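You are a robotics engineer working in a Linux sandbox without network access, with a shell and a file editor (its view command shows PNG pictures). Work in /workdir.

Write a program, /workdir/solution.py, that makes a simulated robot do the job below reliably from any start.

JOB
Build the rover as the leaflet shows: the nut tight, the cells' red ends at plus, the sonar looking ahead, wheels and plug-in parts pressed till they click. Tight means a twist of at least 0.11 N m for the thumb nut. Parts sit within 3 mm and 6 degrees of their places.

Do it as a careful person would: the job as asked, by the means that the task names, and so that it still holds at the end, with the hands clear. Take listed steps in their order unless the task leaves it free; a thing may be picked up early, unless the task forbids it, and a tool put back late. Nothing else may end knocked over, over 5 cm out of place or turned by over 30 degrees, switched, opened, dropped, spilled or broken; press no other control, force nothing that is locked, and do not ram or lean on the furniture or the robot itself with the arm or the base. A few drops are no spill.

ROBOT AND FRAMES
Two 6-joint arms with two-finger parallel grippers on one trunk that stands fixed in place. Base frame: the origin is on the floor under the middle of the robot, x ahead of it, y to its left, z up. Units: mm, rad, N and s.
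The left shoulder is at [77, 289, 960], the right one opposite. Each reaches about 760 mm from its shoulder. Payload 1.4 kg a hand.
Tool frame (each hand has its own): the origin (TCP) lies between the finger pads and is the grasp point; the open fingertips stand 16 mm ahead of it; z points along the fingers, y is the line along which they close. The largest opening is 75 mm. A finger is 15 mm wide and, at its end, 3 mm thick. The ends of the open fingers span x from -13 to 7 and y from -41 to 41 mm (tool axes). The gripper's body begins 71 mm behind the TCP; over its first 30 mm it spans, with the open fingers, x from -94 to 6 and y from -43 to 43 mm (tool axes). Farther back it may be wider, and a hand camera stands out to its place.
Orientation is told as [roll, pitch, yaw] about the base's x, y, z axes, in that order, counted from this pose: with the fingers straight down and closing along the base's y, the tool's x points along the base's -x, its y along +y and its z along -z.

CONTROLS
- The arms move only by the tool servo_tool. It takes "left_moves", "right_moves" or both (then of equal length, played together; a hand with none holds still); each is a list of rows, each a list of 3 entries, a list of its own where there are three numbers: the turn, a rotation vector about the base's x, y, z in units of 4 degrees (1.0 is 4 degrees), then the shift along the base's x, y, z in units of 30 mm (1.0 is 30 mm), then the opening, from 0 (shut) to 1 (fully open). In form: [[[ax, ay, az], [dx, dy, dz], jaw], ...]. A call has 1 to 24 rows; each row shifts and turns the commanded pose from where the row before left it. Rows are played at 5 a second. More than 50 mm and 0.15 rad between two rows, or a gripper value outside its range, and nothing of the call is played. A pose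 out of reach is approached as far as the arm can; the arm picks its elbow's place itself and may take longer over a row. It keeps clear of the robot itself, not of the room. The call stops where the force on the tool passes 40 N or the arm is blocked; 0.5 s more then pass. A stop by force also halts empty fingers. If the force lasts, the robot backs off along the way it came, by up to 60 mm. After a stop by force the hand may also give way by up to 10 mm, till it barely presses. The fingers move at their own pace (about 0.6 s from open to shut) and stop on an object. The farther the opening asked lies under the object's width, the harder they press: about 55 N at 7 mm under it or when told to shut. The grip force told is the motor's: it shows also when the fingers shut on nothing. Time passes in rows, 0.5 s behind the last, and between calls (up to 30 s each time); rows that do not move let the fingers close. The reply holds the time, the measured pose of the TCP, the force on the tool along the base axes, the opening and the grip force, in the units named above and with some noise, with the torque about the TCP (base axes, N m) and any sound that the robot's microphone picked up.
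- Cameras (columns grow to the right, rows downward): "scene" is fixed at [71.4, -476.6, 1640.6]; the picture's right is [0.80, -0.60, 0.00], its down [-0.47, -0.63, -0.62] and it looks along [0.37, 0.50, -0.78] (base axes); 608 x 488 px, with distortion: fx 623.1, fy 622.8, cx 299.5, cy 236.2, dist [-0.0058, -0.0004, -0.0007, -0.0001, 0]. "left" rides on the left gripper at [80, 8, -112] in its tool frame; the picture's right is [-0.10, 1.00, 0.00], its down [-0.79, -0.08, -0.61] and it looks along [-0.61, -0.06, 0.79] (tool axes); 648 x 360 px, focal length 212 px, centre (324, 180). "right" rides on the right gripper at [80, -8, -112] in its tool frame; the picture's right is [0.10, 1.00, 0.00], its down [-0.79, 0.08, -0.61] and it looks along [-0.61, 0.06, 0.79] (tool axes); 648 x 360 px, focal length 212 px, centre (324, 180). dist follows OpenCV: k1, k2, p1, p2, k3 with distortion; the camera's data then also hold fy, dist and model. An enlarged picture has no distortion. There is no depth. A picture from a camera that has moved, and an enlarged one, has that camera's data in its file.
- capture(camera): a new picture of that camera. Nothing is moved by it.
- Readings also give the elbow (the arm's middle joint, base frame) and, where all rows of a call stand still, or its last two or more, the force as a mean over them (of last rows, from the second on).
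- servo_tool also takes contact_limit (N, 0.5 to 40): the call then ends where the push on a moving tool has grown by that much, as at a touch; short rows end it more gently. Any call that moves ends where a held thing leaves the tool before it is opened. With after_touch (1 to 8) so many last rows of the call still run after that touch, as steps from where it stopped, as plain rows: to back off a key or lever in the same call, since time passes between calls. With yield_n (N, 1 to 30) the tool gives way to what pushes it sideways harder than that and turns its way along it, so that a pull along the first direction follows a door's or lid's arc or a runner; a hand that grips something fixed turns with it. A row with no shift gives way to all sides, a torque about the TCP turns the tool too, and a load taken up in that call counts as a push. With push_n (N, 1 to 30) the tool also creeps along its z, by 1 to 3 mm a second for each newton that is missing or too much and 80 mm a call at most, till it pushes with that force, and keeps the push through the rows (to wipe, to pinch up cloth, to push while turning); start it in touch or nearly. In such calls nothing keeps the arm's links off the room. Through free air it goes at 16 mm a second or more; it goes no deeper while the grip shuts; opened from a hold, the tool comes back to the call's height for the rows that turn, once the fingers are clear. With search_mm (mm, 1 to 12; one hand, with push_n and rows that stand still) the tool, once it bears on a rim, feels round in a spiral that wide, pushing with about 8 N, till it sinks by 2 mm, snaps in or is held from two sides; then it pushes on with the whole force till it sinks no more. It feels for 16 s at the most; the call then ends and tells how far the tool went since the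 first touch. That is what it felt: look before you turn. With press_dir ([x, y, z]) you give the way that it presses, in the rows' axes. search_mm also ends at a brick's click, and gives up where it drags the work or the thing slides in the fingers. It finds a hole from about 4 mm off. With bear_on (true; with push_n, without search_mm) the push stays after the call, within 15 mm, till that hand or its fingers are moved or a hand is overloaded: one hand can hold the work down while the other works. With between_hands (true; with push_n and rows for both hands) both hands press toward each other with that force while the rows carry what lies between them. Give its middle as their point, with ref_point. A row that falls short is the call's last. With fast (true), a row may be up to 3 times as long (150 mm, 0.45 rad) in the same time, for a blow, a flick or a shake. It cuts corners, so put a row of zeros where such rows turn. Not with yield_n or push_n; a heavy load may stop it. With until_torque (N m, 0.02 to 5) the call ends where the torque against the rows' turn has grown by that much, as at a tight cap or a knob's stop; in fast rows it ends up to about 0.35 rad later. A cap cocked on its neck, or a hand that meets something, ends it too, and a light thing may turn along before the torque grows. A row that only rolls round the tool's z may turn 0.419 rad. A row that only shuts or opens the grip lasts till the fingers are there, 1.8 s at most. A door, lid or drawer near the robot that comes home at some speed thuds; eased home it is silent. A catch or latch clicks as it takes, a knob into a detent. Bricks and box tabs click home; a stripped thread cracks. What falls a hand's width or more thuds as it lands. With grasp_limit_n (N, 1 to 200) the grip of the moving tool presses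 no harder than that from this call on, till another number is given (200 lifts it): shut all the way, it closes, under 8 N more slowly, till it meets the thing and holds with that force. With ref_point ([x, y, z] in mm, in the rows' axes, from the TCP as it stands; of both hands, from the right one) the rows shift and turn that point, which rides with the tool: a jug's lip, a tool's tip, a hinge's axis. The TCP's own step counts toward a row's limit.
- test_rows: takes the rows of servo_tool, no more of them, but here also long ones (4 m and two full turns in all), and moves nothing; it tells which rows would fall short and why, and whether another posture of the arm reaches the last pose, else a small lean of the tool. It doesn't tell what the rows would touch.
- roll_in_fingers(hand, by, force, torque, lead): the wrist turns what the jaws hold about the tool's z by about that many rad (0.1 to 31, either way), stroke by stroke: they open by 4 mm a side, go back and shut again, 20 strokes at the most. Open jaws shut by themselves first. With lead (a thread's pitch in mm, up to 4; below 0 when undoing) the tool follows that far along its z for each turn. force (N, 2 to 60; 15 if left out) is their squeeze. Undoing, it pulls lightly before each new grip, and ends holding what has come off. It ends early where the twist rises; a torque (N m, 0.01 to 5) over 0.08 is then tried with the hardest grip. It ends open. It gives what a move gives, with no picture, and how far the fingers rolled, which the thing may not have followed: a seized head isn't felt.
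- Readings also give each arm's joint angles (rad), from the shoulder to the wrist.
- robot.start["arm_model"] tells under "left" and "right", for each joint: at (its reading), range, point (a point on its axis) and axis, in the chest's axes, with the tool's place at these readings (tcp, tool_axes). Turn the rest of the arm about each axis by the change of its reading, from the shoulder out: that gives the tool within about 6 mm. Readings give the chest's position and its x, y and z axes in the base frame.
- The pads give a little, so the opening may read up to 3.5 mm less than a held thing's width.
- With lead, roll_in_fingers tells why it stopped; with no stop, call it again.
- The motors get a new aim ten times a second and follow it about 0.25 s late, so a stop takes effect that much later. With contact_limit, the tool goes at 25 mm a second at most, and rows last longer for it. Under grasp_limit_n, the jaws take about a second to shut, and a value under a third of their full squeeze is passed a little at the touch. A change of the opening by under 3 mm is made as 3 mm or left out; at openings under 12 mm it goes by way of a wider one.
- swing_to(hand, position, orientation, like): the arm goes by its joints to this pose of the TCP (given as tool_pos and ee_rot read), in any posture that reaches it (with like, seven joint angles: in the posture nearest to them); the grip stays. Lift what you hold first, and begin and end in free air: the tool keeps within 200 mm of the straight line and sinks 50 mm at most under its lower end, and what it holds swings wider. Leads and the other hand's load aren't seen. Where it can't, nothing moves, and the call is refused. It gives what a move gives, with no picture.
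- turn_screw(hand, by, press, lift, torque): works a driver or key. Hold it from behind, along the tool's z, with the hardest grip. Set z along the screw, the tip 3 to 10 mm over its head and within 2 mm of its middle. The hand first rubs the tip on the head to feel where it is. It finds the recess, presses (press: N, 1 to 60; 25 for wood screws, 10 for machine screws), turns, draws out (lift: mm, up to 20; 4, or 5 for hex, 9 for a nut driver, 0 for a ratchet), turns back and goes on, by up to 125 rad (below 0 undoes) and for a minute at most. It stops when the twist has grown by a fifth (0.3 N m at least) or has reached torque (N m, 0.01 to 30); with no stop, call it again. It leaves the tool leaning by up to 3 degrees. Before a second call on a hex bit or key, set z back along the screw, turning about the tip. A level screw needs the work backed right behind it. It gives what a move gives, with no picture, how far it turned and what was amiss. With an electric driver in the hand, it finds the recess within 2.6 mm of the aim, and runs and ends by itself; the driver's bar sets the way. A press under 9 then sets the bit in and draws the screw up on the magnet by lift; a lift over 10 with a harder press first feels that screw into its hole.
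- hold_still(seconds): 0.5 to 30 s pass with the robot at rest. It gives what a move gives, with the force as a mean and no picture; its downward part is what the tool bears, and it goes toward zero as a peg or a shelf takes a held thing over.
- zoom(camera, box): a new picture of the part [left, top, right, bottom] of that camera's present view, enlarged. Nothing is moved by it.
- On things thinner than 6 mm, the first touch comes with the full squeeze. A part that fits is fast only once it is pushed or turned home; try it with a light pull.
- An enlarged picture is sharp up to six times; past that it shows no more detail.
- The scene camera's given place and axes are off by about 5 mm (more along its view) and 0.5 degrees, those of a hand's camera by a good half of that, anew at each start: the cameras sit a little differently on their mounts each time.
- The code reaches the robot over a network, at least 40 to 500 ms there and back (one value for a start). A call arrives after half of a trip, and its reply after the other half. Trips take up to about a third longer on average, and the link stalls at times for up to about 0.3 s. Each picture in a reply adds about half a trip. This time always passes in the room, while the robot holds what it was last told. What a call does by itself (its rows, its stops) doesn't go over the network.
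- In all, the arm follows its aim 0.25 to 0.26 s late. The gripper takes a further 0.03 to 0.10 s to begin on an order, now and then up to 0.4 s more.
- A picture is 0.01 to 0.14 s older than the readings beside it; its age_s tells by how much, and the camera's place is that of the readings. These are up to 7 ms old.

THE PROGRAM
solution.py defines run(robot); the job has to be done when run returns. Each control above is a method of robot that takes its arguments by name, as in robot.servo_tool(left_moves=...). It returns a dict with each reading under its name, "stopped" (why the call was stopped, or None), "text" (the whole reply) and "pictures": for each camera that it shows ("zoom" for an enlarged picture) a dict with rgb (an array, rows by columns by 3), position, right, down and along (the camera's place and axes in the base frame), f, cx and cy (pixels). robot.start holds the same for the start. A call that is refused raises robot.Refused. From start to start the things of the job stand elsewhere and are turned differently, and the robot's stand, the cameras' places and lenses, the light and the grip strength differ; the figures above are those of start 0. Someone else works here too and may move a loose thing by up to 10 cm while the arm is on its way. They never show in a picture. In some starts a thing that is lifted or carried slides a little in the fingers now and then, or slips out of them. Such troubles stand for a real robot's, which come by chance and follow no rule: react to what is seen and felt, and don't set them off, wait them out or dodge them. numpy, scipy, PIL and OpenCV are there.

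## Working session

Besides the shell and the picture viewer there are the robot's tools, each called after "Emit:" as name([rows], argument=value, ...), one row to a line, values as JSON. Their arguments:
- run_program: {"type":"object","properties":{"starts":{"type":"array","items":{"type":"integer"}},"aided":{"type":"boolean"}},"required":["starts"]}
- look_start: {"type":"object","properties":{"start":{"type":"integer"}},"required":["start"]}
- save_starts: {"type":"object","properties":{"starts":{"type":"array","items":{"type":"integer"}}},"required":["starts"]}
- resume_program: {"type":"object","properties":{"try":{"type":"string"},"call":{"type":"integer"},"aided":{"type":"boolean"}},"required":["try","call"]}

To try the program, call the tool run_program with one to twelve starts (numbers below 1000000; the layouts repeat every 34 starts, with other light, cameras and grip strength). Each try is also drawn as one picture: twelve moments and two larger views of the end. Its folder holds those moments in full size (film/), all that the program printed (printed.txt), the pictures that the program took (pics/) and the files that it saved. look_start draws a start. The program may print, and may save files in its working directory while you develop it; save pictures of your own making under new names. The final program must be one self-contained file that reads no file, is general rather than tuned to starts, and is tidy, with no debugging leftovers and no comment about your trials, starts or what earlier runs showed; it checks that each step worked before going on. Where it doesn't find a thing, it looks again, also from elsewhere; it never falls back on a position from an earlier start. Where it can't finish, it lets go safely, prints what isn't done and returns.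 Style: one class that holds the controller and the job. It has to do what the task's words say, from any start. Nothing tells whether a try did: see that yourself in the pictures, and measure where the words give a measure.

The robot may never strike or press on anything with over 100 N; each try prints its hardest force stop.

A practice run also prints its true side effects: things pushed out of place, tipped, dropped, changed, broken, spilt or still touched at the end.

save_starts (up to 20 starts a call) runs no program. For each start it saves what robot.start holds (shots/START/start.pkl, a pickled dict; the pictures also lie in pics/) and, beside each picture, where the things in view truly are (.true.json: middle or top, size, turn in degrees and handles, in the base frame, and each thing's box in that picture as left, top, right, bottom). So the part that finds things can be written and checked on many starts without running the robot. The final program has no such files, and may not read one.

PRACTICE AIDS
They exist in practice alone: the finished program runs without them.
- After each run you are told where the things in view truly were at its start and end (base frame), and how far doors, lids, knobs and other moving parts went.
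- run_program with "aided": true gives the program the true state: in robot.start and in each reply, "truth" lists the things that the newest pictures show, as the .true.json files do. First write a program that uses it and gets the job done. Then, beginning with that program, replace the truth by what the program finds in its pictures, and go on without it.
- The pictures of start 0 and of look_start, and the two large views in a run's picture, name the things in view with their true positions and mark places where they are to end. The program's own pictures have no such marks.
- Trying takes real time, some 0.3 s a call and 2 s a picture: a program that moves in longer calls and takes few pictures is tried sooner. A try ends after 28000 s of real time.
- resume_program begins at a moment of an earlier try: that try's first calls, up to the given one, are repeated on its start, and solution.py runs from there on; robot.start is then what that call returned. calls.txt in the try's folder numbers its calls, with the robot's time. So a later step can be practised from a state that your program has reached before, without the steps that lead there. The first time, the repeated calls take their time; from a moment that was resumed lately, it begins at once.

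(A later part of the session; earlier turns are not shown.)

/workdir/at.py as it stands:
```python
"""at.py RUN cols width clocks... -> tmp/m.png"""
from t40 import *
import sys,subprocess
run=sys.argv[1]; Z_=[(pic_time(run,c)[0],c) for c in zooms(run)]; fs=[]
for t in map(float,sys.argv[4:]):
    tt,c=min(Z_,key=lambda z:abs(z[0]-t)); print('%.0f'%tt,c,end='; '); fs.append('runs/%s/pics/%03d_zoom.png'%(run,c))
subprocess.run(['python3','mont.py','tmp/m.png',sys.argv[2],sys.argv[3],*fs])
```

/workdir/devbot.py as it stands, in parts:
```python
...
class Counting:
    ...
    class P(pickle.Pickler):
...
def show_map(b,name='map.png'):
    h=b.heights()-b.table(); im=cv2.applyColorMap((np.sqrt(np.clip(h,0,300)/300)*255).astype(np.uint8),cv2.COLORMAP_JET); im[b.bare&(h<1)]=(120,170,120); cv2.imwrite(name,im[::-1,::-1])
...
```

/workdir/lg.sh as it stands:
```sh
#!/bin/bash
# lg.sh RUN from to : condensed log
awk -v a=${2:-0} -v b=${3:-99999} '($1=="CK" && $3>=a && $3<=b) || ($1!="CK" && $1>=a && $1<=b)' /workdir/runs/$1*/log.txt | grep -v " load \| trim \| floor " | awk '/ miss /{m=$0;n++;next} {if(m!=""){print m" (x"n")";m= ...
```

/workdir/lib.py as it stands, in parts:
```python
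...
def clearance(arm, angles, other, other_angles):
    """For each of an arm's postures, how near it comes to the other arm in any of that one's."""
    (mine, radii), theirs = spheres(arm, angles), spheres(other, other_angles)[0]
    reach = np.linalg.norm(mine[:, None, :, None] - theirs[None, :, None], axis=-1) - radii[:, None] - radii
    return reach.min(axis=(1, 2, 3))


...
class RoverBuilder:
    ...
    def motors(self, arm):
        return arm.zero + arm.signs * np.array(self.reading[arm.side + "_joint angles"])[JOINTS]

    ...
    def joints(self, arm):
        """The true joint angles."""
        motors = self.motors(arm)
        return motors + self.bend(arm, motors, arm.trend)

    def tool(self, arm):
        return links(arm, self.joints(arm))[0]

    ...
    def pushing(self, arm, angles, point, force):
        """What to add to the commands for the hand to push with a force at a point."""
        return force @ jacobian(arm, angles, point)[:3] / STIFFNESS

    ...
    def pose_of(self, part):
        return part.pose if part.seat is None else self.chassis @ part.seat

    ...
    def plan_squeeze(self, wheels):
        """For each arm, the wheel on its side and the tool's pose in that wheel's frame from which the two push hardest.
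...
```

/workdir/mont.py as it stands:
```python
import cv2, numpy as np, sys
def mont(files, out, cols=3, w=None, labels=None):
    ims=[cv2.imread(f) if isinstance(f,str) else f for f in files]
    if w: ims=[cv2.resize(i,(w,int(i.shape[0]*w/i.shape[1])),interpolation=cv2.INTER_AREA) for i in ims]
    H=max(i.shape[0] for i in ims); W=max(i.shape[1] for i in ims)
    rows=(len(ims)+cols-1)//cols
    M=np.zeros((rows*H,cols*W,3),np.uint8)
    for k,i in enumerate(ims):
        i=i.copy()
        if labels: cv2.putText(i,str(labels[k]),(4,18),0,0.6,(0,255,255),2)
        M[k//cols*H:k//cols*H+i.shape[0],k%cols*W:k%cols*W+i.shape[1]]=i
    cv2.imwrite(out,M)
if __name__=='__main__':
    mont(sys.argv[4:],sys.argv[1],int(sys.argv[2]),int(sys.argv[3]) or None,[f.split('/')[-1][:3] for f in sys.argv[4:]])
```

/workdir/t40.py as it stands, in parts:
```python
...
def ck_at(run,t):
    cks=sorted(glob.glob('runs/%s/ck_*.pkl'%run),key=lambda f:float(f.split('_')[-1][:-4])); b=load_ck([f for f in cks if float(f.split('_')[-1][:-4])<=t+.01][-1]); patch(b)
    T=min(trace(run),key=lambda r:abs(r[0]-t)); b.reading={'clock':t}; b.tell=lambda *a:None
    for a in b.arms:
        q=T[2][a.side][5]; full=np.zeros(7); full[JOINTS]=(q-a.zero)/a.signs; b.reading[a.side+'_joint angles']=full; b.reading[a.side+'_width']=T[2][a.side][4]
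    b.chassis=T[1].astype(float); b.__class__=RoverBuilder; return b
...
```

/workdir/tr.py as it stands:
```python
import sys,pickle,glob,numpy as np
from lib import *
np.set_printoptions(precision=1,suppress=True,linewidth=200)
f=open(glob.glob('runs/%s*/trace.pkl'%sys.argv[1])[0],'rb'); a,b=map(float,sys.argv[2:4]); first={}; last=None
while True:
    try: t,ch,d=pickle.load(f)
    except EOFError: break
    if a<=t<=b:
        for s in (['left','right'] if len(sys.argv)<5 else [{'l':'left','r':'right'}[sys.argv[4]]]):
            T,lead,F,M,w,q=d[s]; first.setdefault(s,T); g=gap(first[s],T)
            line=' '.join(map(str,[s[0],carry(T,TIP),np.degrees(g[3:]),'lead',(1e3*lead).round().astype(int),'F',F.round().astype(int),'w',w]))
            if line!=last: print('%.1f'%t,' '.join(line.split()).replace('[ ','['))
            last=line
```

```bash
cd /workdir && ls runs/071_start36 | grep -v "^ck_\|^v[0-9]\|^m[0-9]"; ls runs/071_start36/film; grep -n "def strength" -A32 src/f_motion.py; grep -n "def send" -A50 src/f_motion.py; python3 tr.py 071_start36 2655 2712
```

```text
calls.txt
film
film.png
log.txt
map.png
pics
printed.txt
solution.py
texts.txt
trace.pkl
00_0s.png
01_76s.png
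02_159s.png
03_404s.png
04_693s.png
05_950s.png
06_1303s.png
07_1784s.png
08_2312s.png
09_2846s.png
10_3328s.png
11_3705s.png
374:    def strength(self, arm, angles, points, way):
375-        """For postures, the hardest push at a point that can be given for a moment, and the hardest that can be kept up.
376-
377-        The robot takes itself for blocked where a joint lags too far, or where the tool still does at the end of a call.
378-        """
379-        tools, joints, axes = links(arm, angles)
380-        per_newton = np.cross(axes, points[..., None, :] - joints) @ way / STIFFNESS
381-        leads = np.arange(1, 44)[:, None] * per_newton[..., None, :]
382-        aims = links(arm, angles[..., None, :] + leads)[0]
383-        brief = (np.abs(leads) < LEADS).all(axis=-1) & (self.feasible(arm, aims)[1] > 0.02)
384-        lags = np.linalg.norm((aims - tools[..., None, :, :])[..., :3, :], axis=-2) @ (75, 75, 75, 1)
385-        lasting = brief & (lags < 100)
386-        return np.logical_and.accumulate([brief, lasting], axis=-1).sum(axis=-1)
387-
388-    def heights(self, *without):
389-        """A map of how high things stand."""
390-        heights = self.ground + np.float32(self.table())
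391-        stamp(heights, CHASSIS, self.chassis)
392-        for part in self.parts:
393-            if part not in without and not any(arm.load is part for arm in self.arms):
394-                stamp(heights, part.kind.shape, self.pose_of(part))
395-        return heights
396-
397-    def pose_of(self, part):
398-        return part.pose if part.seat is None else self.chassis @ part.seat
146:    def send(self, commands, still=0, **options):
147-        """Play equally long lists of joint commands, given as (arm, list) pairs, and then rows that stand still."""
148-        rows, cramped = [], False
149-        for arm, angles in commands:
150-            allowed = np.clip(np.reshape(angles, (-1, 6)), arm.limits[:, 0] + 0.03, arm.limits[:, 1] - 0.03)
151-            allowed[:, 2] = np.maximum(allowed[:, 2], 0.15)
152-            aims = [arm.aim, *links(arm.as_read, allowed)[0]]
153-            rows.append([gap(a, b) for a, b in zip(aims, aims[1:])] + [np.zeros(6)] * still)
154-            cramped = cramped or self.nears_robot(arm, np.vstack([self.command(arm), allowed]))
155-        steps = np.array(rows)
156-        sizes = np.maximum(np.linalg.norm(steps[..., :3], axis=-1) / 48, np.linalg.norm(steps[..., 3:], axis=-1) / 0.145)
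157-        cuts = np.maximum(1, np.ceil(sizes.max(axis=0))).astype(int)
158-        steps = np.repeat(steps / cuts[:, None], cuts, axis=1)
159-        for first in range(0, steps.shape[1], 24):
160-            parts = list(zip((arm for arm, _ in commands), steps[:, first:first + 24]))
161-            moves = {arm.side + "_moves": [[(s[3:] / np.radians(4)).tolist(), (s[:3] / 30).tolist(), arm.opening / FULL_OPENING]
162-                                           for s in part] for arm, part in parts}
163-            # A row that falls short would leave the commanded pose unknown.
164-            if cramped and "fall short" in self.robot.test_rows(**moves)["text"]:
165-                self.tell("cramped")
166-                raise Cramped("the arm would come too near the robot itself")
167-            for arm, part in parts:
168-                arm.aim = functools.reduce(nudged, part, arm.aim)
169-            self.note(self.robot.servo_tool(**moves, **options))
170-            if self.reading["stopped"]:
171-                self.halted([arm for arm, _ in commands], self.reading["stopped"])
172-
173-    def halted(self, arms, reason):
174-        """After a stop: let go of whatever is part of the rover, and get clear of it."""
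175-        fixed = [arm for arm in self.arms if arm.opening < self.width(arm) - 3 and (not arm.load or arm.load.seat is not None)]
176-        for arm in fixed:
177-            arm.opening, arm.load = min(FULL_OPENING, self.width(arm) + 12), None
178-        if fixed:
179-            self.note(self.robot.servo_tool(**{arm.side + "_moves": [[[0, 0, 0], [0, 0, 0], arm.opening / FULL_OPENING]] * 4
180-                                               for arm in fixed}))
181-        for arm in arms:
182-            self.free(arm)
183-        raise Setback(reason)
184-
185-    def free(self, arm):
186-        """After a call that leaves the commanded pose unknown: rise into free air and command a known one."""
187-        for _ in range(4):
188-            low = read_tool(self.reading, arm.side)[2, 3]
189-            rise = [[[0, 0, 0], [0, 0, 0.5], arm.opening / FULL_OPENING]] * 4
190-            self.note(self.robot.servo_tool(**{arm.side + "_moves": rise}))
191-            if read_tool(self.reading, arm.side)[2, 3] > low + 30:
192-                break
193-        arm.aim = read_tool(self.reading, arm.side)
194-        self.swing(arm, self.motors(arm))
195-
196-    def swing(self, arm, motors):
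2656.6 l [387.3 -122.5 756.9] [-0. 0. 0.] lead [-5 19 -5 3 4 4] F [0 1 1] w 42.8
2656.6 r [385.1 -240.8 758.8] [-0. 0. -0.] lead [2 -21 1 0 12 5] F [1 -1 0] w 42.0
2661.1 l [387.6 -125.8 759.9] [-0.6 -0.4 -0.2] lead [-33 -14 -29 -118 -77 3] F [2 7 1] w 42.8
2661.1 r [383.7 -238.9 758.9] [0.5 0.3 0. ] lead [35 2 6 32 109 -1] F [0 -8 1] w 42.0
2665.8 l [387.3 -125.5 759.6] [-0.5 -0.3 -0.2] lead [-33 -14 -29 -120 -77 3] F [0 7 0] w 42.8
2665.8 r [384.5 -239.1 759.2] [0.4 0.2 0. ] lead [35 2 8 32 109 -1] F [-1 -7 1] w 42.0
2670.8 l [388.5 -125.2 760. ] [-0.6 -0.4 -0.1] lead [-35 -14 -29 -118 -77 1] F [-1 9 0] w 42.8
2670.8 r [384.4 -238.4 759.2] [0.4 0.2 0.1] lead [33 2 8 32 109 -1] F [-1 -9 -1] w 42.0
2675.9 l [388.6 -125.2 760. ] [-0.6 -0.5 -0.2] lead [-35 -14 -29 -118 -77 0] F [1 9 0] w 42.8
2675.9 r [384.2 -238.3 759.5] [0.4 0.3 -0.1] lead [33 4 6 32 109 -5] F [0 -9 0] w 42.0
2681.9 l [388.6 -125.2 760. ] [-0.6 -0.5 -0.2] lead [-35 -14 -29 -118 -77 0] F [-1 9 0] w 42.8
2681.9 r [384.5 -238.4 759.4] [0.4 0.1 0. ] lead [33 4 6 34 109 -3] F [0 -8 0] w 42.0
2688.0 l [389.2 -125.7 760.6] [-0.7 -0.7 -0.3] lead [-35 -14 -27 -118 -77 -2] F [0 8 0] w 42.8
2688.0 r [384.6 -238.4 759.4] [0.4 0.2 -0.1] lead [33 4 6 34 109 -5] F [0 -10 -1] w 42.0
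2694.1 l [389.2 -125.7 760.6] [-0.7 -0.7 -0.3] lead [-35 -14 -27 -118 -77 -2] F [1 8 -1] w 42.4
2694.1 r [383.8 -238.3 758.9] [0.5 0.4 -0.1] lead [33 2 6 32 109 -5] F [-1 -8 0] w 42.0
2696.4 l [388.3 -123.4 757.9] [-0.1 -0.4 -0.2] lead [-1 -2 -2 -7 -2 -2] F [0 1 0] w 42.4
2696.4 r [384.5 -240.4 758.2] [0.1 0.3 -0.4] lead [4 0 0 3 5 -2] F [0 -3 2] w 42.0
2698.8 l [388.3 -123.4 757.9] [-0.1 -0.4 -0.2] lead [0 0 0 0 0 0] F [0 2 0] w 42.4
2698.8 r [384.9 -240.5 758.8] [0.1 0.2 -0.4] lead [0 2 0 0 0 0] F [-1 -2 1] w 42.0
2702.5 l [391.7 -116.7 755. ] [0.7 -0. 0.7] lead [29 18 32 127 80 -2] F [0 -3 4] w 42.4
2702.5 r [385.8 -245.7 757.1] [-0.6 0.2 -0.9] lead [-32 -5 -9 -33 -116 1] F [1 6 1] w 42.0
2704.8 l [391.7 -119.6 757.9] [0.1 -0.2 0.4] lead [2 2 2 7 5 2] F [-1 1 1] w 42.4
2704.8 r [385.7 -243.1 758.5] [-0. 0.1 -0.7] lead [-3 0 0 -2 -11 0] F [1 1 0] w 42.0
2706.7 l [390.9 -120.3 757.8] [0.1 -0.2 0.3] lead [4 2 2 7 5 2] F [0 0 0] w 57.6
2706.7 r [385.8 -243.8 758.5] [0. 0.1 -0.9] lead [-1 0 0 -2 -11 0] F [1 0 0] w 58.0
2709.3 l [390.7 -96.3 766.9] [0.2 -0.1 0.4] lead [7 -29 11 10 -12 12] F [1 -2 -1] w 57.6
2709.3 r [385.6 -266.9 770. ] [0.1 -0.1 -0.8] lead [-8 -18 -17 12 -14 -11] F [0 0 -1] w 58.0
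2711.6 l [391. -96.5 815.8] [-0.1 -0.4 0.3] lead [4 -27 -18 24 -9 7] F [1 -1 -2] w 57.6
2711.6 r [386.4 -267.7 770.2] [0.1 -0.2 -1. ] lead [-6 -18 -15 12 -14 -11] F [0 1 -1] w 58.0
```

```bash
cd /workdir && for r in runs/071_*; do echo $r; awk '/press the wheels/{f=1} /mount the cell/{f=0} f' $r/log.txt | grep "bear\|heard\|pulled\|cramped\|inspect" | awk '{if($2=="bear")printf "%s/%s ",$3,$4; else if($2=="inspect") printf "I(%s%s) ",$6,$7; else printf "%s %s ",$2,$3}'; echo; done; grep -n "def pushing" -A8 src/f_motion.py; grep -n "^LEADS\|^SWAYS\|^STIFFNESS" -A1 src/*.py
```

```text
runs/071_start27
I([2.4) I([-2.5-0.) 14/9 18/9 heard snap 22/9 heard snap 26/9 I([-0.70.1) I([0.6) 
runs/071_start28
I([-0.80.6) I([2.8) 14/10 18/10 22/10 heard snap 26/10 heard snap 30/10 I([0.1) I([0.0.7) 
runs/071_start32
I([-0.30.3) I([1.7) 14/8 18/8 heard snap 22/8 heard snap 26/8 I([-0.0.1) I([0.5) 
runs/071_start33
I([2.7) I([-2.40.4) 14/9 18/9 22/9 26/9 heard snap, 30/9 I([-0.0.5) I([-0.40.5) 
runs/071_start34
I([1.4) I([-4.6-0.3) 14/10 18/10 heard snap 22/10 heard snap 26/10 I([-0.4-0.4) I([0.8) 
runs/071_start35
I([3.) I([-2.7-0.1) 14/11 18/11 heard snap 22/11 26/11 heard snap 30/11 I([-0.3-0.3) I([-0.20.1) 
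runs/071_start36
I([-2.10.1) I([1.6) 14/8 heard snap 18/8 22/8 cramped  I([0.8) I([1.) 14/10 18/10 22/10 cramped  I([-0.10.) I([-1.80.) I([0.7) I([8.1) I([1.) I([0.4) I([-0.1-0.3) I([0.1) I([-0.2-0.2) 14/9 18/9 22/9 26/9 30/9 34/9 34/9 -10/-10 pulled 6.4 I([-0.8-0.2) I([2.) 
runs/071_start39
I([-1.3-0.1) I([2.) 14/9 18/9 22/9 heard snap, 26/9 I([-0.10.) I([-0.3-0.8) 
runs/071_start45
I([-3.-0.1) I([5.4) 14/9 18/9 heard snap, 22/9 I([-0.0.1) I([-0.4-1.4) 
runs/071_start56
I([-1.-0.6) I([2.3) 14/10 18/10 heard snap 22/10 heard snap 26/10 I([0.2) I([-0.1-0.1) 
runs/071_start59
I([-1.80.2) I([1.5) 14/9 18/9 heard snap 22/9 heard snap 26/9 I([0.2) I([-0.1-0.1) 
runs/071_start63
I([2.4) I([-3.2-0.3) 14/11 18/11 heard snap, 22/11 I([0.7) I([-0.10.1) 
370:    def pushing(self, arm, angles, point, force):
371-        """What to add to the commands for the hand to push with a force at a point."""
372-        return force @ jacobian(arm, angles, point)[:3] / STIFFNESS
373-
374-    def strength(self, arm, angles, points, way):
375-        """For postures, the hardest push at a point that can be given for a moment, and the hardest that can be kept up.
376-
377-        The robot takes itself for blocked where a joint lags too far, or where the tool still does at the end of a call.
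378-        """
src/f_motion.py:5:STIFFNESS = np.array([80e3, 80e3, 80e3, 10e3, 10e3, 10e3])
src/f_motion.py-6-FRICTION = np.array([[-0.004, -0.025, -0.011, -0.008, -0.010, -0.007], [0.004, 0.020, 0.008, 0.008, 0.010, 0.008]])
src/f_motion.py:7:LEADS = np.array([0.175, 0.175, 0.175, 0.48, 0.48, 0.48])
src/f_motion.py-8-JERKS = np.array([0.003, 0.003, 0.006, 0.002, 0.0013, 0.002])
--
src/f_motion.py:16:SWAYS = np.array([(size * np.cos(k), size * np.sin(k), 8 * np.sin(0.7 * k))
src/f_motion.py-17-                  for k, size in enumerate((0, 0.07, 0.13, 0.13, 0.13, 0.13, 0.13, 0.13, 0.09, 0.05))] + [(0, 0, 0)])
```

```bash
cd /workdir && cat t64.py; grep -n "def nears_robot" -A16 src/f_motion.py; grep -n "^def clearance" -B22 -A16 src/e_arm.py; grep -n "fall short" -B1 -A1 runs/071_start36/*.txt | cut -c1-300 | head; grep -n "test_rows" runs/071_start36/calls.txt | awk '$2>1980 && $2<2100' | cut -c1-200 | head
```

```text
from t40 import *
import sys,time
for s in (12,26,64,48,50,53,54,55,57,58,37,52):
    run='070_start%d'%s
    t=[float(l.split()[2]) for l in open('runs/%s/log.txt'%run) if l.startswith('CK') and 'press the wheels' in l][0]
    b=ck_at(run,t+1); t0=time.time(); b.tries=0
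    g=b.plan_squeeze([p for p in b.parts if p.kind is WHEEL])
    print(s,b.chassis[:2,3].round(),b.facts,[(b.pose_of(w)@h)[:3,2].round(2).tolist() for a,w,h in g],round(time.time()-t0,1))
139:    def nears_robot(self, arm, commands):
140-        """Whether a series of commands closes in on the platform or the other arm."""
141-        other = self.partner(arm)
142-        gaps = np.minimum(off_platform(arm.as_read, commands),
143-                          clearance(arm.as_read, commands, other.as_read, np.array([self.motors(other), self.command(other)])))
144-        return gaps.min() < min(22, gaps[0] - 1)
145-
146-    def send(self, commands, still=0, **options):
147-        """Play equally long lists of joint commands, given as (arm, list) pairs, and then rows that stand still."""
148-        rows, cramped = [], False
149-        for arm, angles in commands:
150-            allowed = np.clip(np.reshape(angles, (-1, 6)), arm.limits[:, 0] + 0.03, arm.limits[:, 1] - 0.03)
151-            allowed[:, 2] = np.maximum(allowed[:, 2], 0.15)
152-            aims = [arm.aim, *links(arm.as_read, allowed)[0]]
153-            rows.append([gap(a, b) for a, b in zip(aims, aims[1:])] + [np.zeros(6)] * still)
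154-            cramped = cramped or self.nears_robot(arm, np.vstack([self.command(arm), allowed]))
155-        steps = np.array(rows)
72-def swayed(axes, lever):
73-    """How a point shifts and turns with a nudge, given in some axes, of a body whose origin lies lever behind it."""
74-    return np.block([[axes, np.cross(axes.T, lever).T], [np.zeros((3, 3)), axes]])
75-
76-
77-def bends(arm, angles, trend):
78-    """How each joint's true angle departs from its reading per unit of its offset, its slack and its sag."""
79-    elbow = arm.lengths[0] * np.sin(angles[1])
80-    wrist = elbow + arm.lengths[1] * np.sin(angles[1] + angles[2])
81-    levers = [0, wrist / 1000 - 0.35, (wrist - elbow) / 1000 - 0.2, np.sin(angles[1:4].sum()), -np.sin(angles[4]), 0]
82-    return np.c_[np.eye(6), np.diag(trend), np.diag(levers)]
83-
84-
85-def spheres(arm, angles):
86-    """Centres and radii of spheres that cover an arm with its hand."""
87-    tool, joints, axes = links(arm, angles)
88-    hand = np.einsum("...ij,pj->...pi", tool[..., :3, :3], HAND_SPHERES[:, :3]) + tool[..., None, :3, 3]
89-    limbs = [joints[..., k, :] * (1 - share) + joints[..., k + 1, :] * share for k in (1, 2) for share in (0.25, 0.5, 0.75, 1)]
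90-    limbs = np.stack([*limbs, joints[..., 4, :], joints[..., 4, :] + 62 * axes[..., 4, :]], axis=-2)
91-    return np.concatenate([hand, limbs], axis=-2), np.r_[HAND_SPHERES[:, 3], [45] * 9, 38]
92-
93-
94:def clearance(arm, angles, other, other_angles):
95-    """For each of an arm's postures, how near it comes to the other arm in any of that one's."""
96-    (mine, radii), theirs = spheres(arm, angles), spheres(other, other_angles)[0]
97-    reach = np.linalg.norm(mine[:, None, :, None] - theirs[None, :, None], axis=-1) - radii[:, None] - radii
98-    return reach.min(axis=(1, 2, 3))
99-
100-
101-def off_platform(arm, angles):
102-    """How far the hand and wrist keep from the platform on which the arms stand."""
103-    centres, radii = spheres(arm, angles)
104-    centres[..., 1] = np.abs(centres[..., 1])
105-    return np.delete(np.linalg.norm(np.maximum(0, centres - PLATFORM), axis=-1) - radii, np.s_[9:15], axis=-1).min(axis=-1)
106-
107-
108-def read_tool(reading, side):
109-    return frame(reading[side + "_tool_pos"], Rotation.from_euler("xyz", reading[side + "_ee_rot"]).as_matrix() @ DOWN)
110-
981:981 1985.3 s test_rows
983:983 1990.2 s test_rows
985:985 1995.0 s test_rows
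987:987 2000.1 s test_rows
1024:1024 2083.1 s test_rows
1026:1026 2088.1 s test_rows
1028:1028 2092.9 s test_rows
1030:1030 2097.9 s test_rows
```

```bash
cd /workdir && cat src/h_station.py
```

```text
    # ------------------------------------------------------------ the chassis's place

    def on_wheels(self):
        return sum(part.kind is WHEEL and part.fast for part in self.parts) == 2

    def stiff_parts(self):
        return [part for part in self.parts if part.stiff and part.seat is not None and not part.fast]

    def awkwardness(self, poses):
        """How ill each pose of the chassis suits the work that is left.

        Both arms have to press the wheels, and one all the rest. An arm pushes the harder the nearer to its shoulder.
        """
        roots = np.array([arm.root[:2] for arm in self.arms])
        stiff = [part.seat[:, 3] for part in self.stiff_parts()]
        marks = np.einsum("nij,pj->pni", poses[:, :2], [(0, AXLE, 0, 1), (0, PEG, 0, 1), (0, FRONT, 0, 1), *stiff])
        spans, aside = marks[:, :, None] - roots, np.abs(marks[0, :, 1])
        axle, peg, front, *seats = np.linalg.norm(spans, axis=-1)
        excess = [peg.min(axis=1) - 485, front.min(axis=1) - 420, 255 - marks[1:3, :, 0].min(axis=0)]
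        if self.on_wheels():
            excess += [3 * (seat.min(axis=1) - 355) for seat in seats]
        else:
            lever = np.abs(np.einsum("nai,ni->na", spans[0], poses[:, :2, 1])).max(axis=1)
            excess += [2 * (axle.min(axis=1) - 448), axle.max(axis=1) - 630, lever - 390, 4 * bool(stiff) * (lever - 350),
                       80 - aside, aside - 180, 12 * (poses[:, 0, 0] / 0.3) ** 2]
        return np.maximum(0, excess).sum(axis=0) / 12

    def plan_station(self):
        """The poses through which the chassis is slid to a good place, and the loose parts that are in its way."""
        loose, rolls = [part for part in self.parts if part.seat is None], self.on_wheels()
        outlines = np.array([carry(part.pose, block(part.kind.size)) for part in loose]).reshape(-1, 8, 3)
        late = np.array([part.kind not in (MOTOR, CLAMP, NUT) and not rolls for part in loose], bool)
        headings = range(0, 360, 15) if rolls else [way + off for way in (-90, 90) for off in range(-20, 21, 10)]
        goals = np.array([self.chassis] + [frame((x, y, self.chassis[2, 3]), axes) for axes in (turn(Z, a) for a in headings)
                                           for x in range(300, 490, 10) for y in range(-300, 301, 10)])
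        deck, hubs = (np.array(list(itertools.product(np.linspace(-x, x, 13), np.linspace(*y, 25), [0])))
                      for x, y in ((58, (-130, 130)), (92, (AXLE - 30, AXLE + 30))))
        turns = np.arccos(np.clip(goals[:, :3, 0] @ self.chassis[:3, 0], -1, 1))
        counts = (np.linalg.norm((goals - self.chassis)[:, :3, 3], axis=1) / 8 + 14 * turns).astype(int) + 1
        costs, best = self.awkwardness(goals) + (np.arange(len(goals)) > 0) + counts / 25, (np.inf, [self.chassis], [])
        for k in np.argsort(costs):
            if costs[k] > best[0]:
                break
            if (turns[k] > 2 and not self.stiff_parts()) or not self.bare[cells_of(carry(goals[k], np.vstack([deck, hubs])))].all():
                continue
            path = [nudged(self.chassis, gap(self.chassis, goals[k]) * share) for share in np.linspace(0, 1, counts[k] + 1)[1:]]
            local = np.array([carry(inverse(pose), outlines)[..., :2] for pose in path])
            in_way = overlap(local, (72 if rolls or self.stiff_parts() else 60, 132)).any(axis=0) | overlap(local[-1], (66, 136))
            in_way = in_way * (k > 0) | overlap(local[-1] - (0, AXLE), (125, 36)) & late | overlap(local[-1] - (0, AXLE), (75, 14))
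            cost = costs[k] + 0.7 * in_way.sum()
            if cost < best[0] and all(self.bare[cells_of(carry(pose, 0.9 * deck))].all() for pose in path):
                best = cost, path, list(itertools.compress(loose, in_way))
        return best[1:]

    def keep_clear(self, path):
        """Reserve the table that the chassis sweeps, and that which the hands need beside the wheels."""
        zone = np.zeros(MAP_SHAPE, np.float32)
        for pose in path:
            stamp(zone, SimpleNamespace(bodies=[block((136 if self.on_wheels() or self.stiff_parts() else 112, 256, 2))]), pose)
        stamp(zone, SimpleNamespace(bodies=[block((330, 70, 2), (0, AXLE, 0))]), path[-1])
        self.kept_clear = zone > 0

    def plan_drag(self, path):
        """The arm, and its tool's pose on the chassis, that holds a pair of cell clips through most of the poses."""
        obstacles, options = self.obstacles(), []
        for arm, x, y, tilt, spin in itertools.product(self.arms, (-24, 24), CELL_ROWS, range(-20, 21, 10), (0, 180)):
            hold = frame((x, y, DECK + 3), turn(Y, tilt) @ turn(Z, spin) @ DOWN) @ frame(-TIP)
            rooms = np.minimum.accumulate(self.feasible(arm, np.array(path) @ hold)[1])
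            cost = self.costs(arm, shifted(self.chassis @ hold, 10 * Z)[None], 33, obstacles)[0] + (tilt / 20) ** 2
            options.append((cost + 20 * np.mean(rooms < 0.1) + 4 * np.mean(np.maximum(0, 0.4 - rooms)), arm, hold, rooms))
        cost, arm, hold, rooms = min(options, key=lambda option: option[0])
        if not cost < 20:
            raise Setback("the chassis is out of reach")
        return arm, hold, np.array(path)[rooms >= 0.1]

    def drag(self, path):
        arm, hold, path = self.plan_drag(path)
        arm.opening = 35.0
        self.travel(arm, solve(arm, shifted(self.chassis @ hold, 45 * Z))[0], 3)
        for height in (20, 0):
            self.sight_chassis(arm, carry(self.chassis, hold[:3, 3]), 5, 2)
            self.settle(arm, shifted(self.chassis @ hold, height * Z))
        self.grip(arm, 0)
        if abs(self.width(arm) - 23.5) > 3:
            self.let_go(arm, 35)
            raise Setback("the fingers missed the chassis")
        hold = inverse(self.chassis) @ self.tool(arm)
        self.follow(arm, solve(arm, path @ hold)[0], 3)
        self.relax(arm)
        moved = self.tool(arm) @ inverse(hold)
        self.expect_chassis(moved[:2, 3], np.degrees(np.arctan2(moved[1, 0], moved[0, 0])))
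        self.let_go(arm, 35)
        self.sight_chassis(arm, self.chassis[:3, 3], 8, 4)

    def station(self):
        """Slide the chassis to where the arms work well on it, first putting aside the parts that are in the way."""
        path, in_way = self.plan_station() if self.tries < 4 else ([self.chassis], [])
        self.keep_clear(path)
        self.tell("station", path[-1][:2, 3], np.degrees(np.arctan2(path[-1][1, 0], path[-1][0, 0])), [part.kind.name for part in in_way])
        for part in in_way:
            if move := self.plan(part, []):
                self.take(part, move)
                self.put_down(part, move)
        if np.greater(apart(self.chassis, path[-1]), 1).any():
            self.drag(path)
            if np.greater(apart(self.chassis, path[-1]), (12, 6)).any():
                raise Setback("the chassis is not yet in its place")
        self.keep_clear([self.chassis])
        self.bearable = self.awkwardness(self.chassis[None])[0] + 2.5
```

```bash
cd /workdir && cat > t70.py <<'E'
from t40 import *
import sys,time
for run in sorted(glob.glob('runs/071_*')):
    run=run[5:]
    for t in [float(l.split()[2]) for l in open('runs/%s/log.txt'%run) if l.startswith('CK') and 'press the wheels' in l]:
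        b=ck_at(run,t+1); b.tries=0
        g=b.plan_squeeze([p for p in b.parts if p.kind is WHEEL])
        # actual
        tb=[float(l.split()[0]) for l in open('runs/%s/log.txt'%run) if ' gripped ' in l and float(l.split()[0])>t]
        if not tb: continue
        c=ck_at(run,tb[0]); fs=np.arange(14,42,4); aims=[]
        for arm,w,h in g:
            arm=c.arms[arm.side=='right']; P=c.pose_of(w); aims.append(c.motors(arm)+c.pushing(arm,c.joints(arm),P[:3,3],np.outer(fs,-P[:3,0])))
        gaps=[clearance(c.arms[1].as_read,r[None],c.arms[0].as_read,l[None])[0] for l,r in zip(*aims)]
        print(run,int(t),b.chassis[:2,3].round(),b.facts,'actual',np.round(gaps),[c.tool(a)[:3,2].round(1).tolist() for a in c.arms], [np.sign(c.tool(a)[2,0]) for a in c.arms])
E
OMP_NUM_THREADS=1 python3 t70.py
```

```text
071_start27 1205 [ 390. -119.] (np.int64(34), [np.int64(35), np.int64(34)], array([ 13.,  -1.,  -9., -24., -22., -17., -22., -18.])) actual [ -2. -16. -25. -27. -33. -43. -34.] [[0.3, -0.7, -0.7], [-0.0, 0.5, -0.9]] [np.float64(-1.0), np.float64(1.0)]
071_start28 954 [ 370. -133.] (np.int64(36), [np.int64(37), np.int64(36)], array([ 15.,   4.,  -6., -26., -28., -14., -17., -24.])) actual [ 14.   4.  -8. -18. -10. -10. -13.] [[-0.1, -0.7, -0.7], [0.3, 0.6, -0.8]] [np.float64(-1.0), np.float64(1.0)]
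071_start32 1344 [382. -85.] (np.int64(35), [np.int64(37), np.int64(35)], array([  8.,  -4., -11., -28., -22., -24., -24., -13.])) actual [  6.  -6. -16.  -1.   1.   9.  -1.] [[0.3, -0.6, -0.7], [-0.2, 0.6, -0.8]] [np.float64(-1.0), np.float64(1.0)]
071_start33 1630 [ 415. -170.] (np.int64(32), [np.int64(34), np.int64(32)], array([ 11.,  -3., -18., -19., -19., -16.,  -2., -13.])) actual [ 10.  -3. -15. -19. -27. -21.  -6.] [[0.1, -0.8, -0.6], [-0.0, 0.5, -0.9]] [np.float64(-1.0), np.float64(1.0)]
071_start34 1395 [ 411. -165.] (np.int64(32), [np.int64(36), np.int64(32)], array([ 20.,   7.,  -2.,  -4., -13., -16., -32., -49.])) actual [ 13.   6.  -5.  -8. -25. -38. -31.] [[-0.1, -0.8, -0.6], [-0.0, 0.6, -0.8]] [np.float64(-1.0), np.float64(1.0)]
071_start35 1099 [381.  94.] (np.int64(36), [np.int64(36), np.int64(36)], array([ 17.,  -2., -15., -23., -26., -24., -23., -36.])) actual [ -2. -15. -30. -26. -34. -29. -21.] [[0.1, -0.5, -0.9], [0.0, 0.8, -0.6]] [np.float64(1.0), np.float64(-1.0)]
071_start36 1932 [ 415. -166.] (np.int64(12), [np.int64(35), np.int64(27)], array([-21., -47., -38., -43., -55., -54., -64., -61.])) actual [-25. -52. -49. -38. -41. -51. -55.] [[0.1, -0.7, -0.7], [0.2, 0.7, -0.7]] [np.float64(-1.0), np.float64(-1.0)]
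071_start36 2028 [ 413. -167.] (np.int64(12), [np.int64(35), np.int64(27)], array([-21., -48., -38., -43., -52., -50., -59., -62.])) actual [-43. -38. -45. -60. -51. -57. -63.] [[-0.1, -0.8, -0.6], [0.1, 0.5, -0.9]] [np.float64(-1.0), np.float64(-1.0)]
071_start36 2294 [ 457. -183.] (np.int64(35), [np.int64(35), np.int64(42)], array([ 24.,  11.,   5.,   1.,   0., -11., -27., -36.])) actual [ 15.  12.  -2. -13. -15. -15. -11.] [[0.1, -0.8, -0.6], [0.0, 0.5, -0.9]] [np.float64(-1.0), np.float64(1.0)]
071_start36 2608 [ 458. -182.] (np.int64(35), [np.int64(35), np.int64(41)], array([ 19.,   4.,  -5.,  -8., -18., -23., -25., -40.])) actual [ 15.  12.  -2. -13. -15. -15. -11.] [[0.1, -0.8, -0.6], [0.0, 0.5, -0.9]] [np.float64(-1.0), np.float64(1.0)]
071_start39 1312 [378. -77.] (np.int64(36), [np.int64(37), np.int64(36)], array([  9.,  -4., -14., -28., -28., -23., -27., -19.])) actual [  3.  -3. -21. -13.  -8.  -5.   3.] [[0.3, -0.6, -0.7], [-0.1, 0.6, -0.8]] [np.float64(-1.0), np.float64(1.0)]
071_start45 979 [381. 116.] (np.int64(34), [np.int64(36), np.int64(34)], array([ 15.,   3.,  -7., -20., -20.,  -1.,  -1., -14.])) actual [  9.  -3. -16. -22.  -6.  -2.  -3.] [[-0.1, -0.5, -0.9], [0.2, 0.7, -0.7]] [np.float64(1.0), np.float64(-1.0)]
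071_start56 1211 [ 385. -120.] (np.int64(29), [np.int64(29), np.int64(30)], array([ -3., -10., -11., -14., -21., -23., -15., -11.])) actual [-18. -29. -24. -34. -31. -17. -38.] [[-0.0, -0.7, -0.7], [-0.0, 0.5, -0.9]] [np.float64(-1.0), np.float64(1.0)]
071_start59 1453 [ 410. -164.] (np.int64(32), [np.int64(36), np.int64(32)], array([ 19.,   6.,  -3.,  -6., -14., -16., -34., -49.])) actual [ 19.  13.   4.  -0.  -6.  -2. -11.] [[0.1, -0.7, -0.7], [-0.0, 0.6, -0.8]] [np.float64(-1.0), np.float64(1.0)]
071_start63 1035 [ 361. -123.] (np.int64(38), [np.int64(38), np.int64(40)], array([ 27.,   8.,  -2., -10., -10., -23., -23., -11.])) actual [ 23.  13.   5.  -1.  -9. -11. -19.] [[-0.2, -0.8, -0.6], [-0.1, 0.6, -0.8]] [np.float64(-1.0), np.float64(1.0)]
```

```bash
cd /workdir && cat > t71.py <<'E'
from t40 import *
b=ck_at('071_start36',1933); b.tries=0
show_map(b,'tmp/map.png')
for p in b.parts: print(p.kind.name,p.seat is not None,b.pose_of(p)[:3,3].round())
wheels=sorted([p for p in b.parts if p.kind is WHEEL], key=lambda wheel: -b.pose_of(wheel)[1, 3])
loose=[p for p in b.parts if p.seat is None]
print(b.plan_squeeze(wheels) and b.facts)
for p in loose:
    b.parts.remove(p); b.plan_squeeze(wheels); print(p.kind.name,b.facts[0]); b.parts.append(p)
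g=b.ground.copy(); b.ground[:]=0; b.plan_squeeze(wheels); print('noground',b.facts[0])
E
OMP_NUM_THREADS=1 python3 t71.py; python3 mont.py tmp/m.png 2 700 runs/071_start36/film/07_1784s.png tmp/map.png
```

```text
controller False [ 673. -196.  750.]
cell False [455. 303. 758.]
cell False [496. 299. 758.]
wheel True [ 481. -103.  764.]
wheel True [ 487. -222.  764.]
thumb nut True [ 484. -162.  790.]
radio False [ 491. -314.  751.]
tail lamp False [ 375. -294.  751.]
gear motor True [ 486. -189.  764.]
gear motor True [ 483. -135.  764.]
line sensor False [394. 191. 750.]
motor clamp True [ 484. -162.  777.]
line sensor False [334. 117. 750.]
sonar False [ 427. -261.  756.]
(np.int64(12), [np.int64(35), np.int64(27)], array([-21., -47., -38., -43., -55., -54., -64., -61.]))
controller 12
cell 12
cell 12
radio 12
tail lamp 12
line sensor 12
line sensor 12
sonar 12
noground 32
```

View /workdir/tmp/m.png

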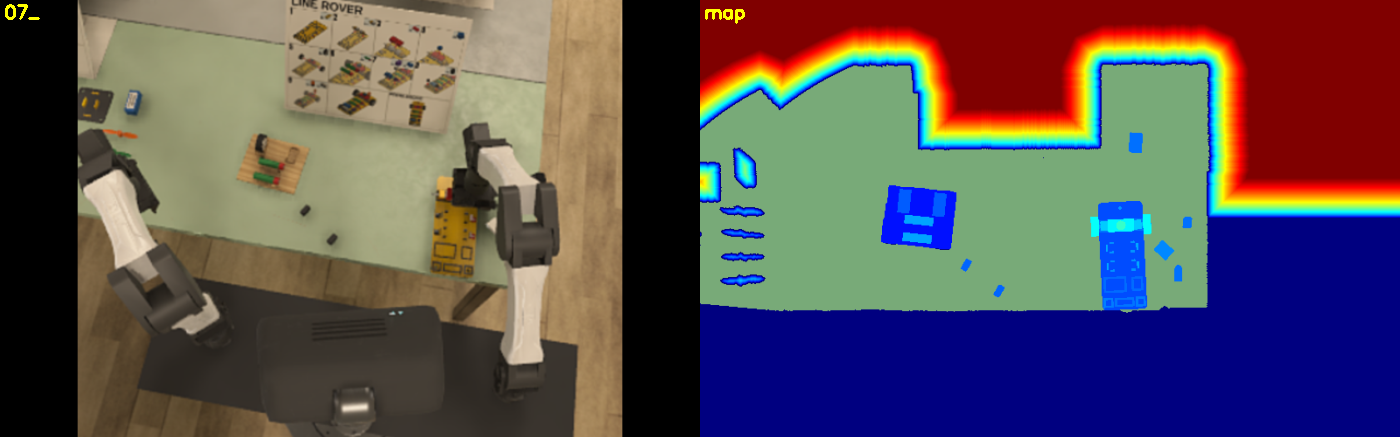

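```bash
cd /workdir && python3 mont.py tmp/m.png 7 270 $(for s in $(seq 0 33); do ls shots/$s/pics/*scene.png | head -1; done)
```

```text
(no output)
```

View /workdir/tmp/m.png

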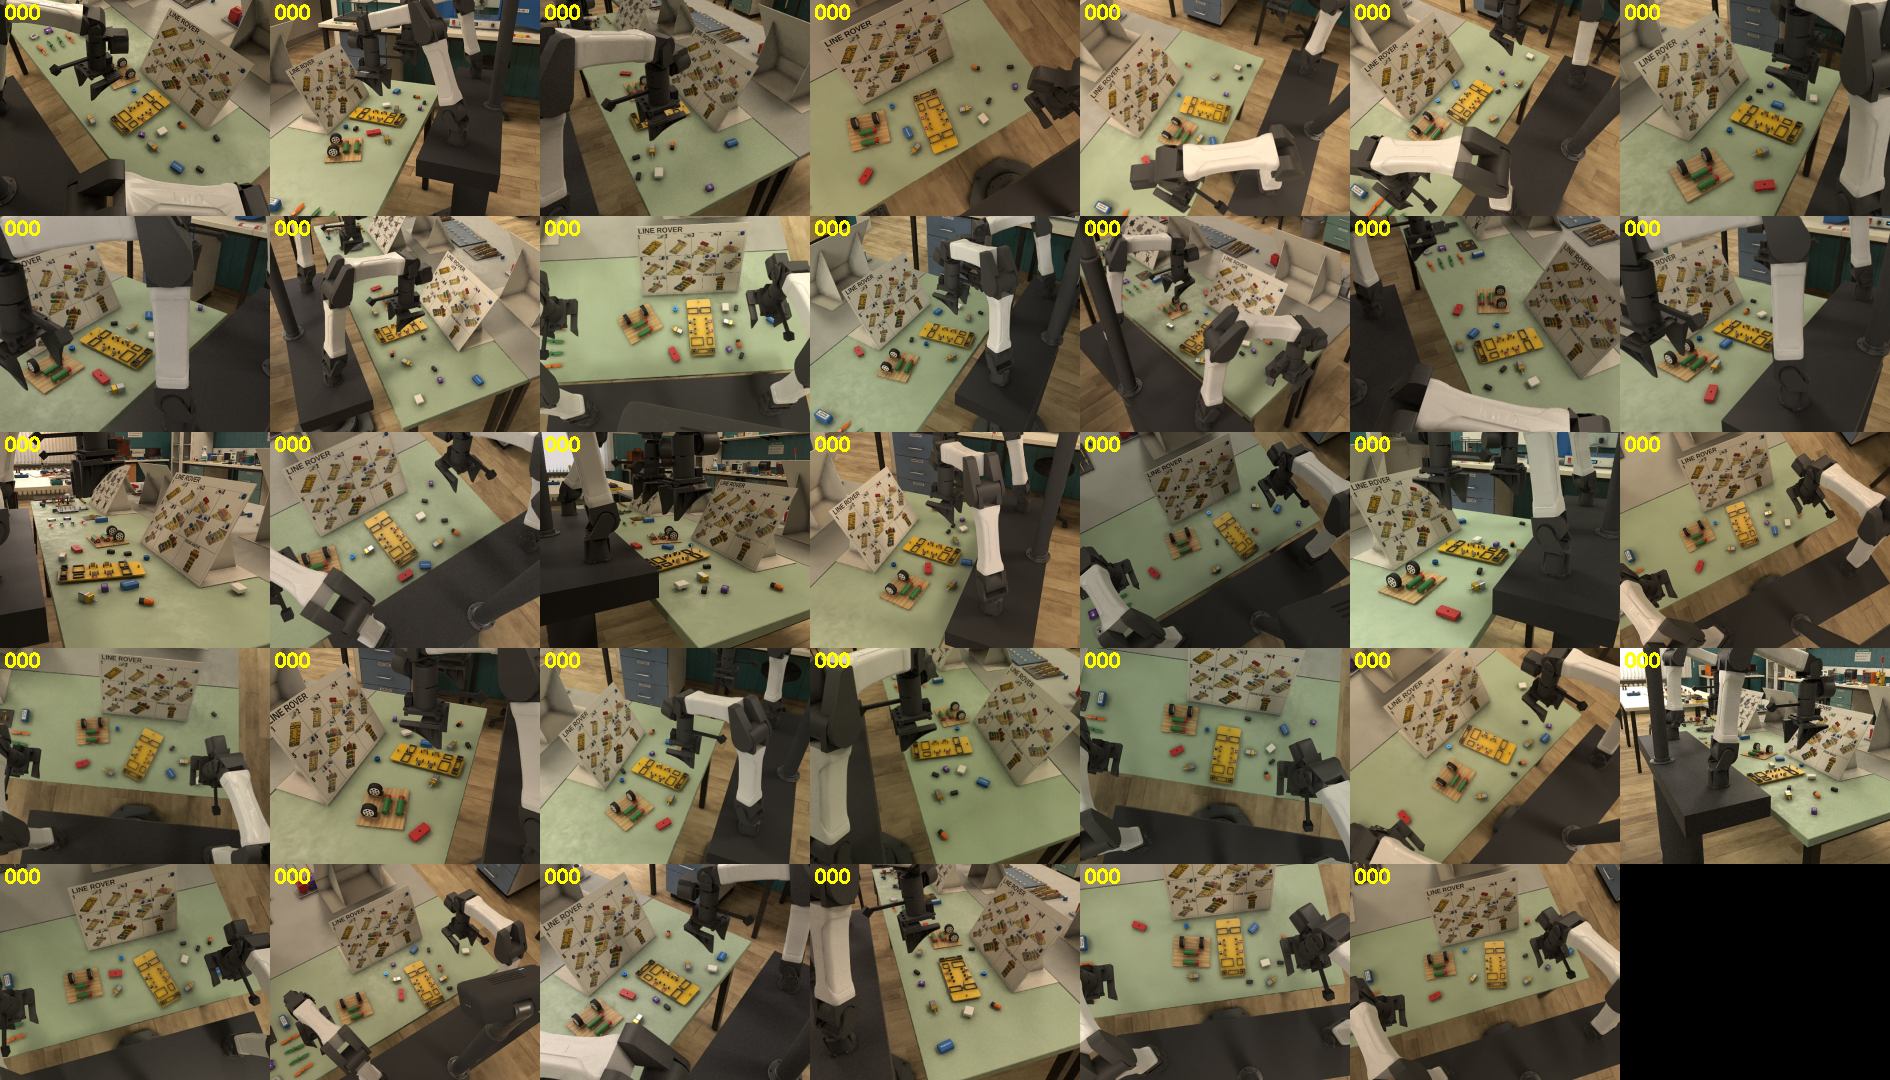

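```bash
cd /workdir && grep -H "pulled" runs/*/log.txt | cut -c6-60; for r in 45 56 59 32; do echo "== $r"; grep -h -B7 " setback " runs/071_start$r/log.txt | grep -v " trim \| load " | cut -c1-140 | tail -22; done
```

```text
069_start12/log.txt:1590.6 pulled 36.1
070_start12/log.txt:1639.9 pulled 34.7
070_start12/log.txt:2311.1 pulled 38.9
071_start36/log.txt:2704.8 pulled 6.4
== 45
1771.7 part sonar 0.52 700 [-0.8 -1.  -0.  -0.1 -0.  -0.3] sw 0.04
1774.9 grip 36.0 35.0 [-0.6  0.   0.4  0.  -0.3  0. ]
1783.1 miss [-2.1  1.2 17.2  0.3  0.8 -0.1]
1787.1 setback the chassis is not where it was
--
1831.0 grip 36.0 35.0 [ 0.1  0.   0.3 -0.  -0.1 -0. ]
1838.8 miss [-0.9 -2.2 16.  -0.4  0.5 -0.9]
1841.9 setback the chassis is not where it was
== 56
 224.5 part gear motor 0.61 700 [-1.9  3.1  0.7  0.1 -0.2  0.4] sw 0.02
 229.6 grip 20.0 19.2 [-1.1  0.  -0.7  0.   0.5 -0. ]
 237.4 setback the chassis is not where it was
== 59
2442.0 halted stopped in row 7 (left hand): the held thing left the tool; the commanded pose is now the measured one [array([ 1.1, -0.1, -0.
2444.5 setback stopped in row 7 (left hand): the held thing left the tool; the commanded pose is now the measured one
2444.5 recover
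2446.6 setback the sonar slipped out of the fingers
--
CK 1362 2459 find the sonar
2463.2 clue sonar 0.63 [397.  19. 750.] [-0.  1. -0.]
CK 1367 2463 bring the chassis within reach
2463.2 station [ 406.57 -162.83] -89.09758972173539 []
CK 1367 2463 mount the sonar
2479.0 part sonar 0.27 690 [-1.6  9.5  5.   0.1 -0.4 -0.5] sw -0.08
2479.0 part sonar 0.26 700 [-4.1 12.4  5.7 -0.1 -0.4 -0.2] sw 0.10
2479.0 setback the sonar is not where it was
--
CK 1378 2494 find the sonar
2498.1 clue sonar 0.34 [ 494. -407.  766.] [-1. -0.  0.]
2498.1 clue sonar 0.43 [ 489. -402.  767.] [-0.18  0.19  0.97]
2498.1 clue sonar 0.78 [399.  18. 751.] [-0.01  1.    0.  ]
CK 1384 2498 mount the sonar
2525.6 part sonar 0.29 677 [-5.2  3.1  4.8  0.4 -0.2  0.6] sw -0.04
2525.6 part sonar 0.26 659 [ 3.4  0.9  5.9  0.2 -0.2 -4. ] sw 0.02
2525.6 setback the sonar is not where it was
== 32
1685.8 bear 20 20 [19]
1689.1 heard snap
1689.1 bear 24 24 [23]
1689.1 SWAY 24
CK 914 1695 mount the line sensor
1699.4 part line sensor 0.00 362 [ 0.1 -0.  -1.6  0.  -0.2 -0. ] sw 0.00
1699.4 part line sensor 0.00 362 [ 0.1 -0.  -1.6  0.  -0.2 -0. ] sw 0.00
1699.4 setback the line sensor is not where it was
```

```bash
cd /workdir && ./lg.sh 071_start59 2455 2640 | head -50; python3 at.py 071_start45 3 500 1783.1 1787.1 1841.9; cp tmp/m.png tmp/a.png; python3 at.py 071_start56 3 500 233 236 237.4; cp tmp/m.png tmp/b.png;  python3 mont.py tmp/c.png 3 500 runs/071_start59/v2463_* runs/071_start59/v2479_part.jpg runs/071_start59/v2525_part.jpg; python3 mont.py tmp/m.png 1 1500 tmp/a.png tmp/b.png tmp/c.png
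```

```text
CK 1362 2459 find the sonar
2463.2 clue sonar 0.63 [397. 19. 750.] [-0. 1. -0.]
CK 1367 2463 bring the chassis within reach
2463.2 station [406.57 -162.83] -89.09758972173539 []
CK 1367 2463 mount the sonar
2479.0 part sonar 0.27 690 [-1.6 9.5 5. 0.1 -0.4 -0.5] sw -0.08
2479.0 part sonar 0.26 700 [-4.1 12.4 5.7 -0.1 -0.4 -0.2] sw 0.10
2479.0 setback the sonar is not where it was
2479.0 recover
CK 1378 2494 find the sonar
2498.1 clue sonar 0.34 [494. -407. 766.] [-1. -0. 0.]
2498.1 clue sonar 0.43 [489. -402. 767.] [-0.18 0.19 0.97]
2498.1 clue sonar 0.78 [399. 18. 751.] [-0.01 1. 0. ]
CK 1384 2498 mount the sonar
2525.6 part sonar 0.29 677 [-5.2 3.1 4.8 0.4 -0.2 0.6] sw -0.04
2525.6 part sonar 0.26 659 [3.4 0.9 5.9 0.2 -0.2 -4. ] sw 0.02
2525.6 setback the sonar is not where it was
2525.6 recover
CK 1396 2543 find the sonar
2547.2 clue sonar 0.62 [399. 21. 746.] [0.01 -1. 0.04]
CK 1401 2547 bring the chassis within reach
2547.2 station [406.22 -162.96] -89.0471783006687 []
CK 1401 2547 mount the sonar
2560.5 part sonar 0.55 700 [1.4 -2. 1.4 1.5 0.9 0. ] sw 0.14
2560.5 ends [-34.6 -92.2]
2560.5 plan sonar right [369. -305.] [12. 12.] 28.0
2569.8 part sonar 0.54 700 [-0.7 1.9 0.3 0.1 0. 0.1] sw 0.07
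2578.5 part sonar 0.58 700 [0.6 0.3 0.3 -0.2 -0.2 0.1] sw 0.03
2583.9 grip 28.0 27.0 [-0.2 0. 1.2 0. -0. -0. ]
2605.4 part sonar 0.46 700 [-1.3 0.5 -0.3 0.1 0. -0.3] sw -0.02
2611.7 part sonar 0.67 700 [-0.4 -0.3 -0.4 -0.1 -0.2 -0.1] sw 0.06
2611.7 ends [3.1 -92.1]
2611.7 plan sonar right [369. -305.] [36. 54.] 36.0
2622.6 part sonar 0.55 700 [-1.4 0.3 0.7 0. 0. 0.1] sw 0.01
2627.6 part sonar 0.62 700 [-0.6 -0.1 -0.1 0.1 0.5 0.1] sw -0.01
2630.9 grip 36.0 35.1 [-1.1 0. 0.5 0. 0.3 0. ]
1783 1086; 1787 1089; 1839 1121; 234 194; 237 197; 237 197; 
```

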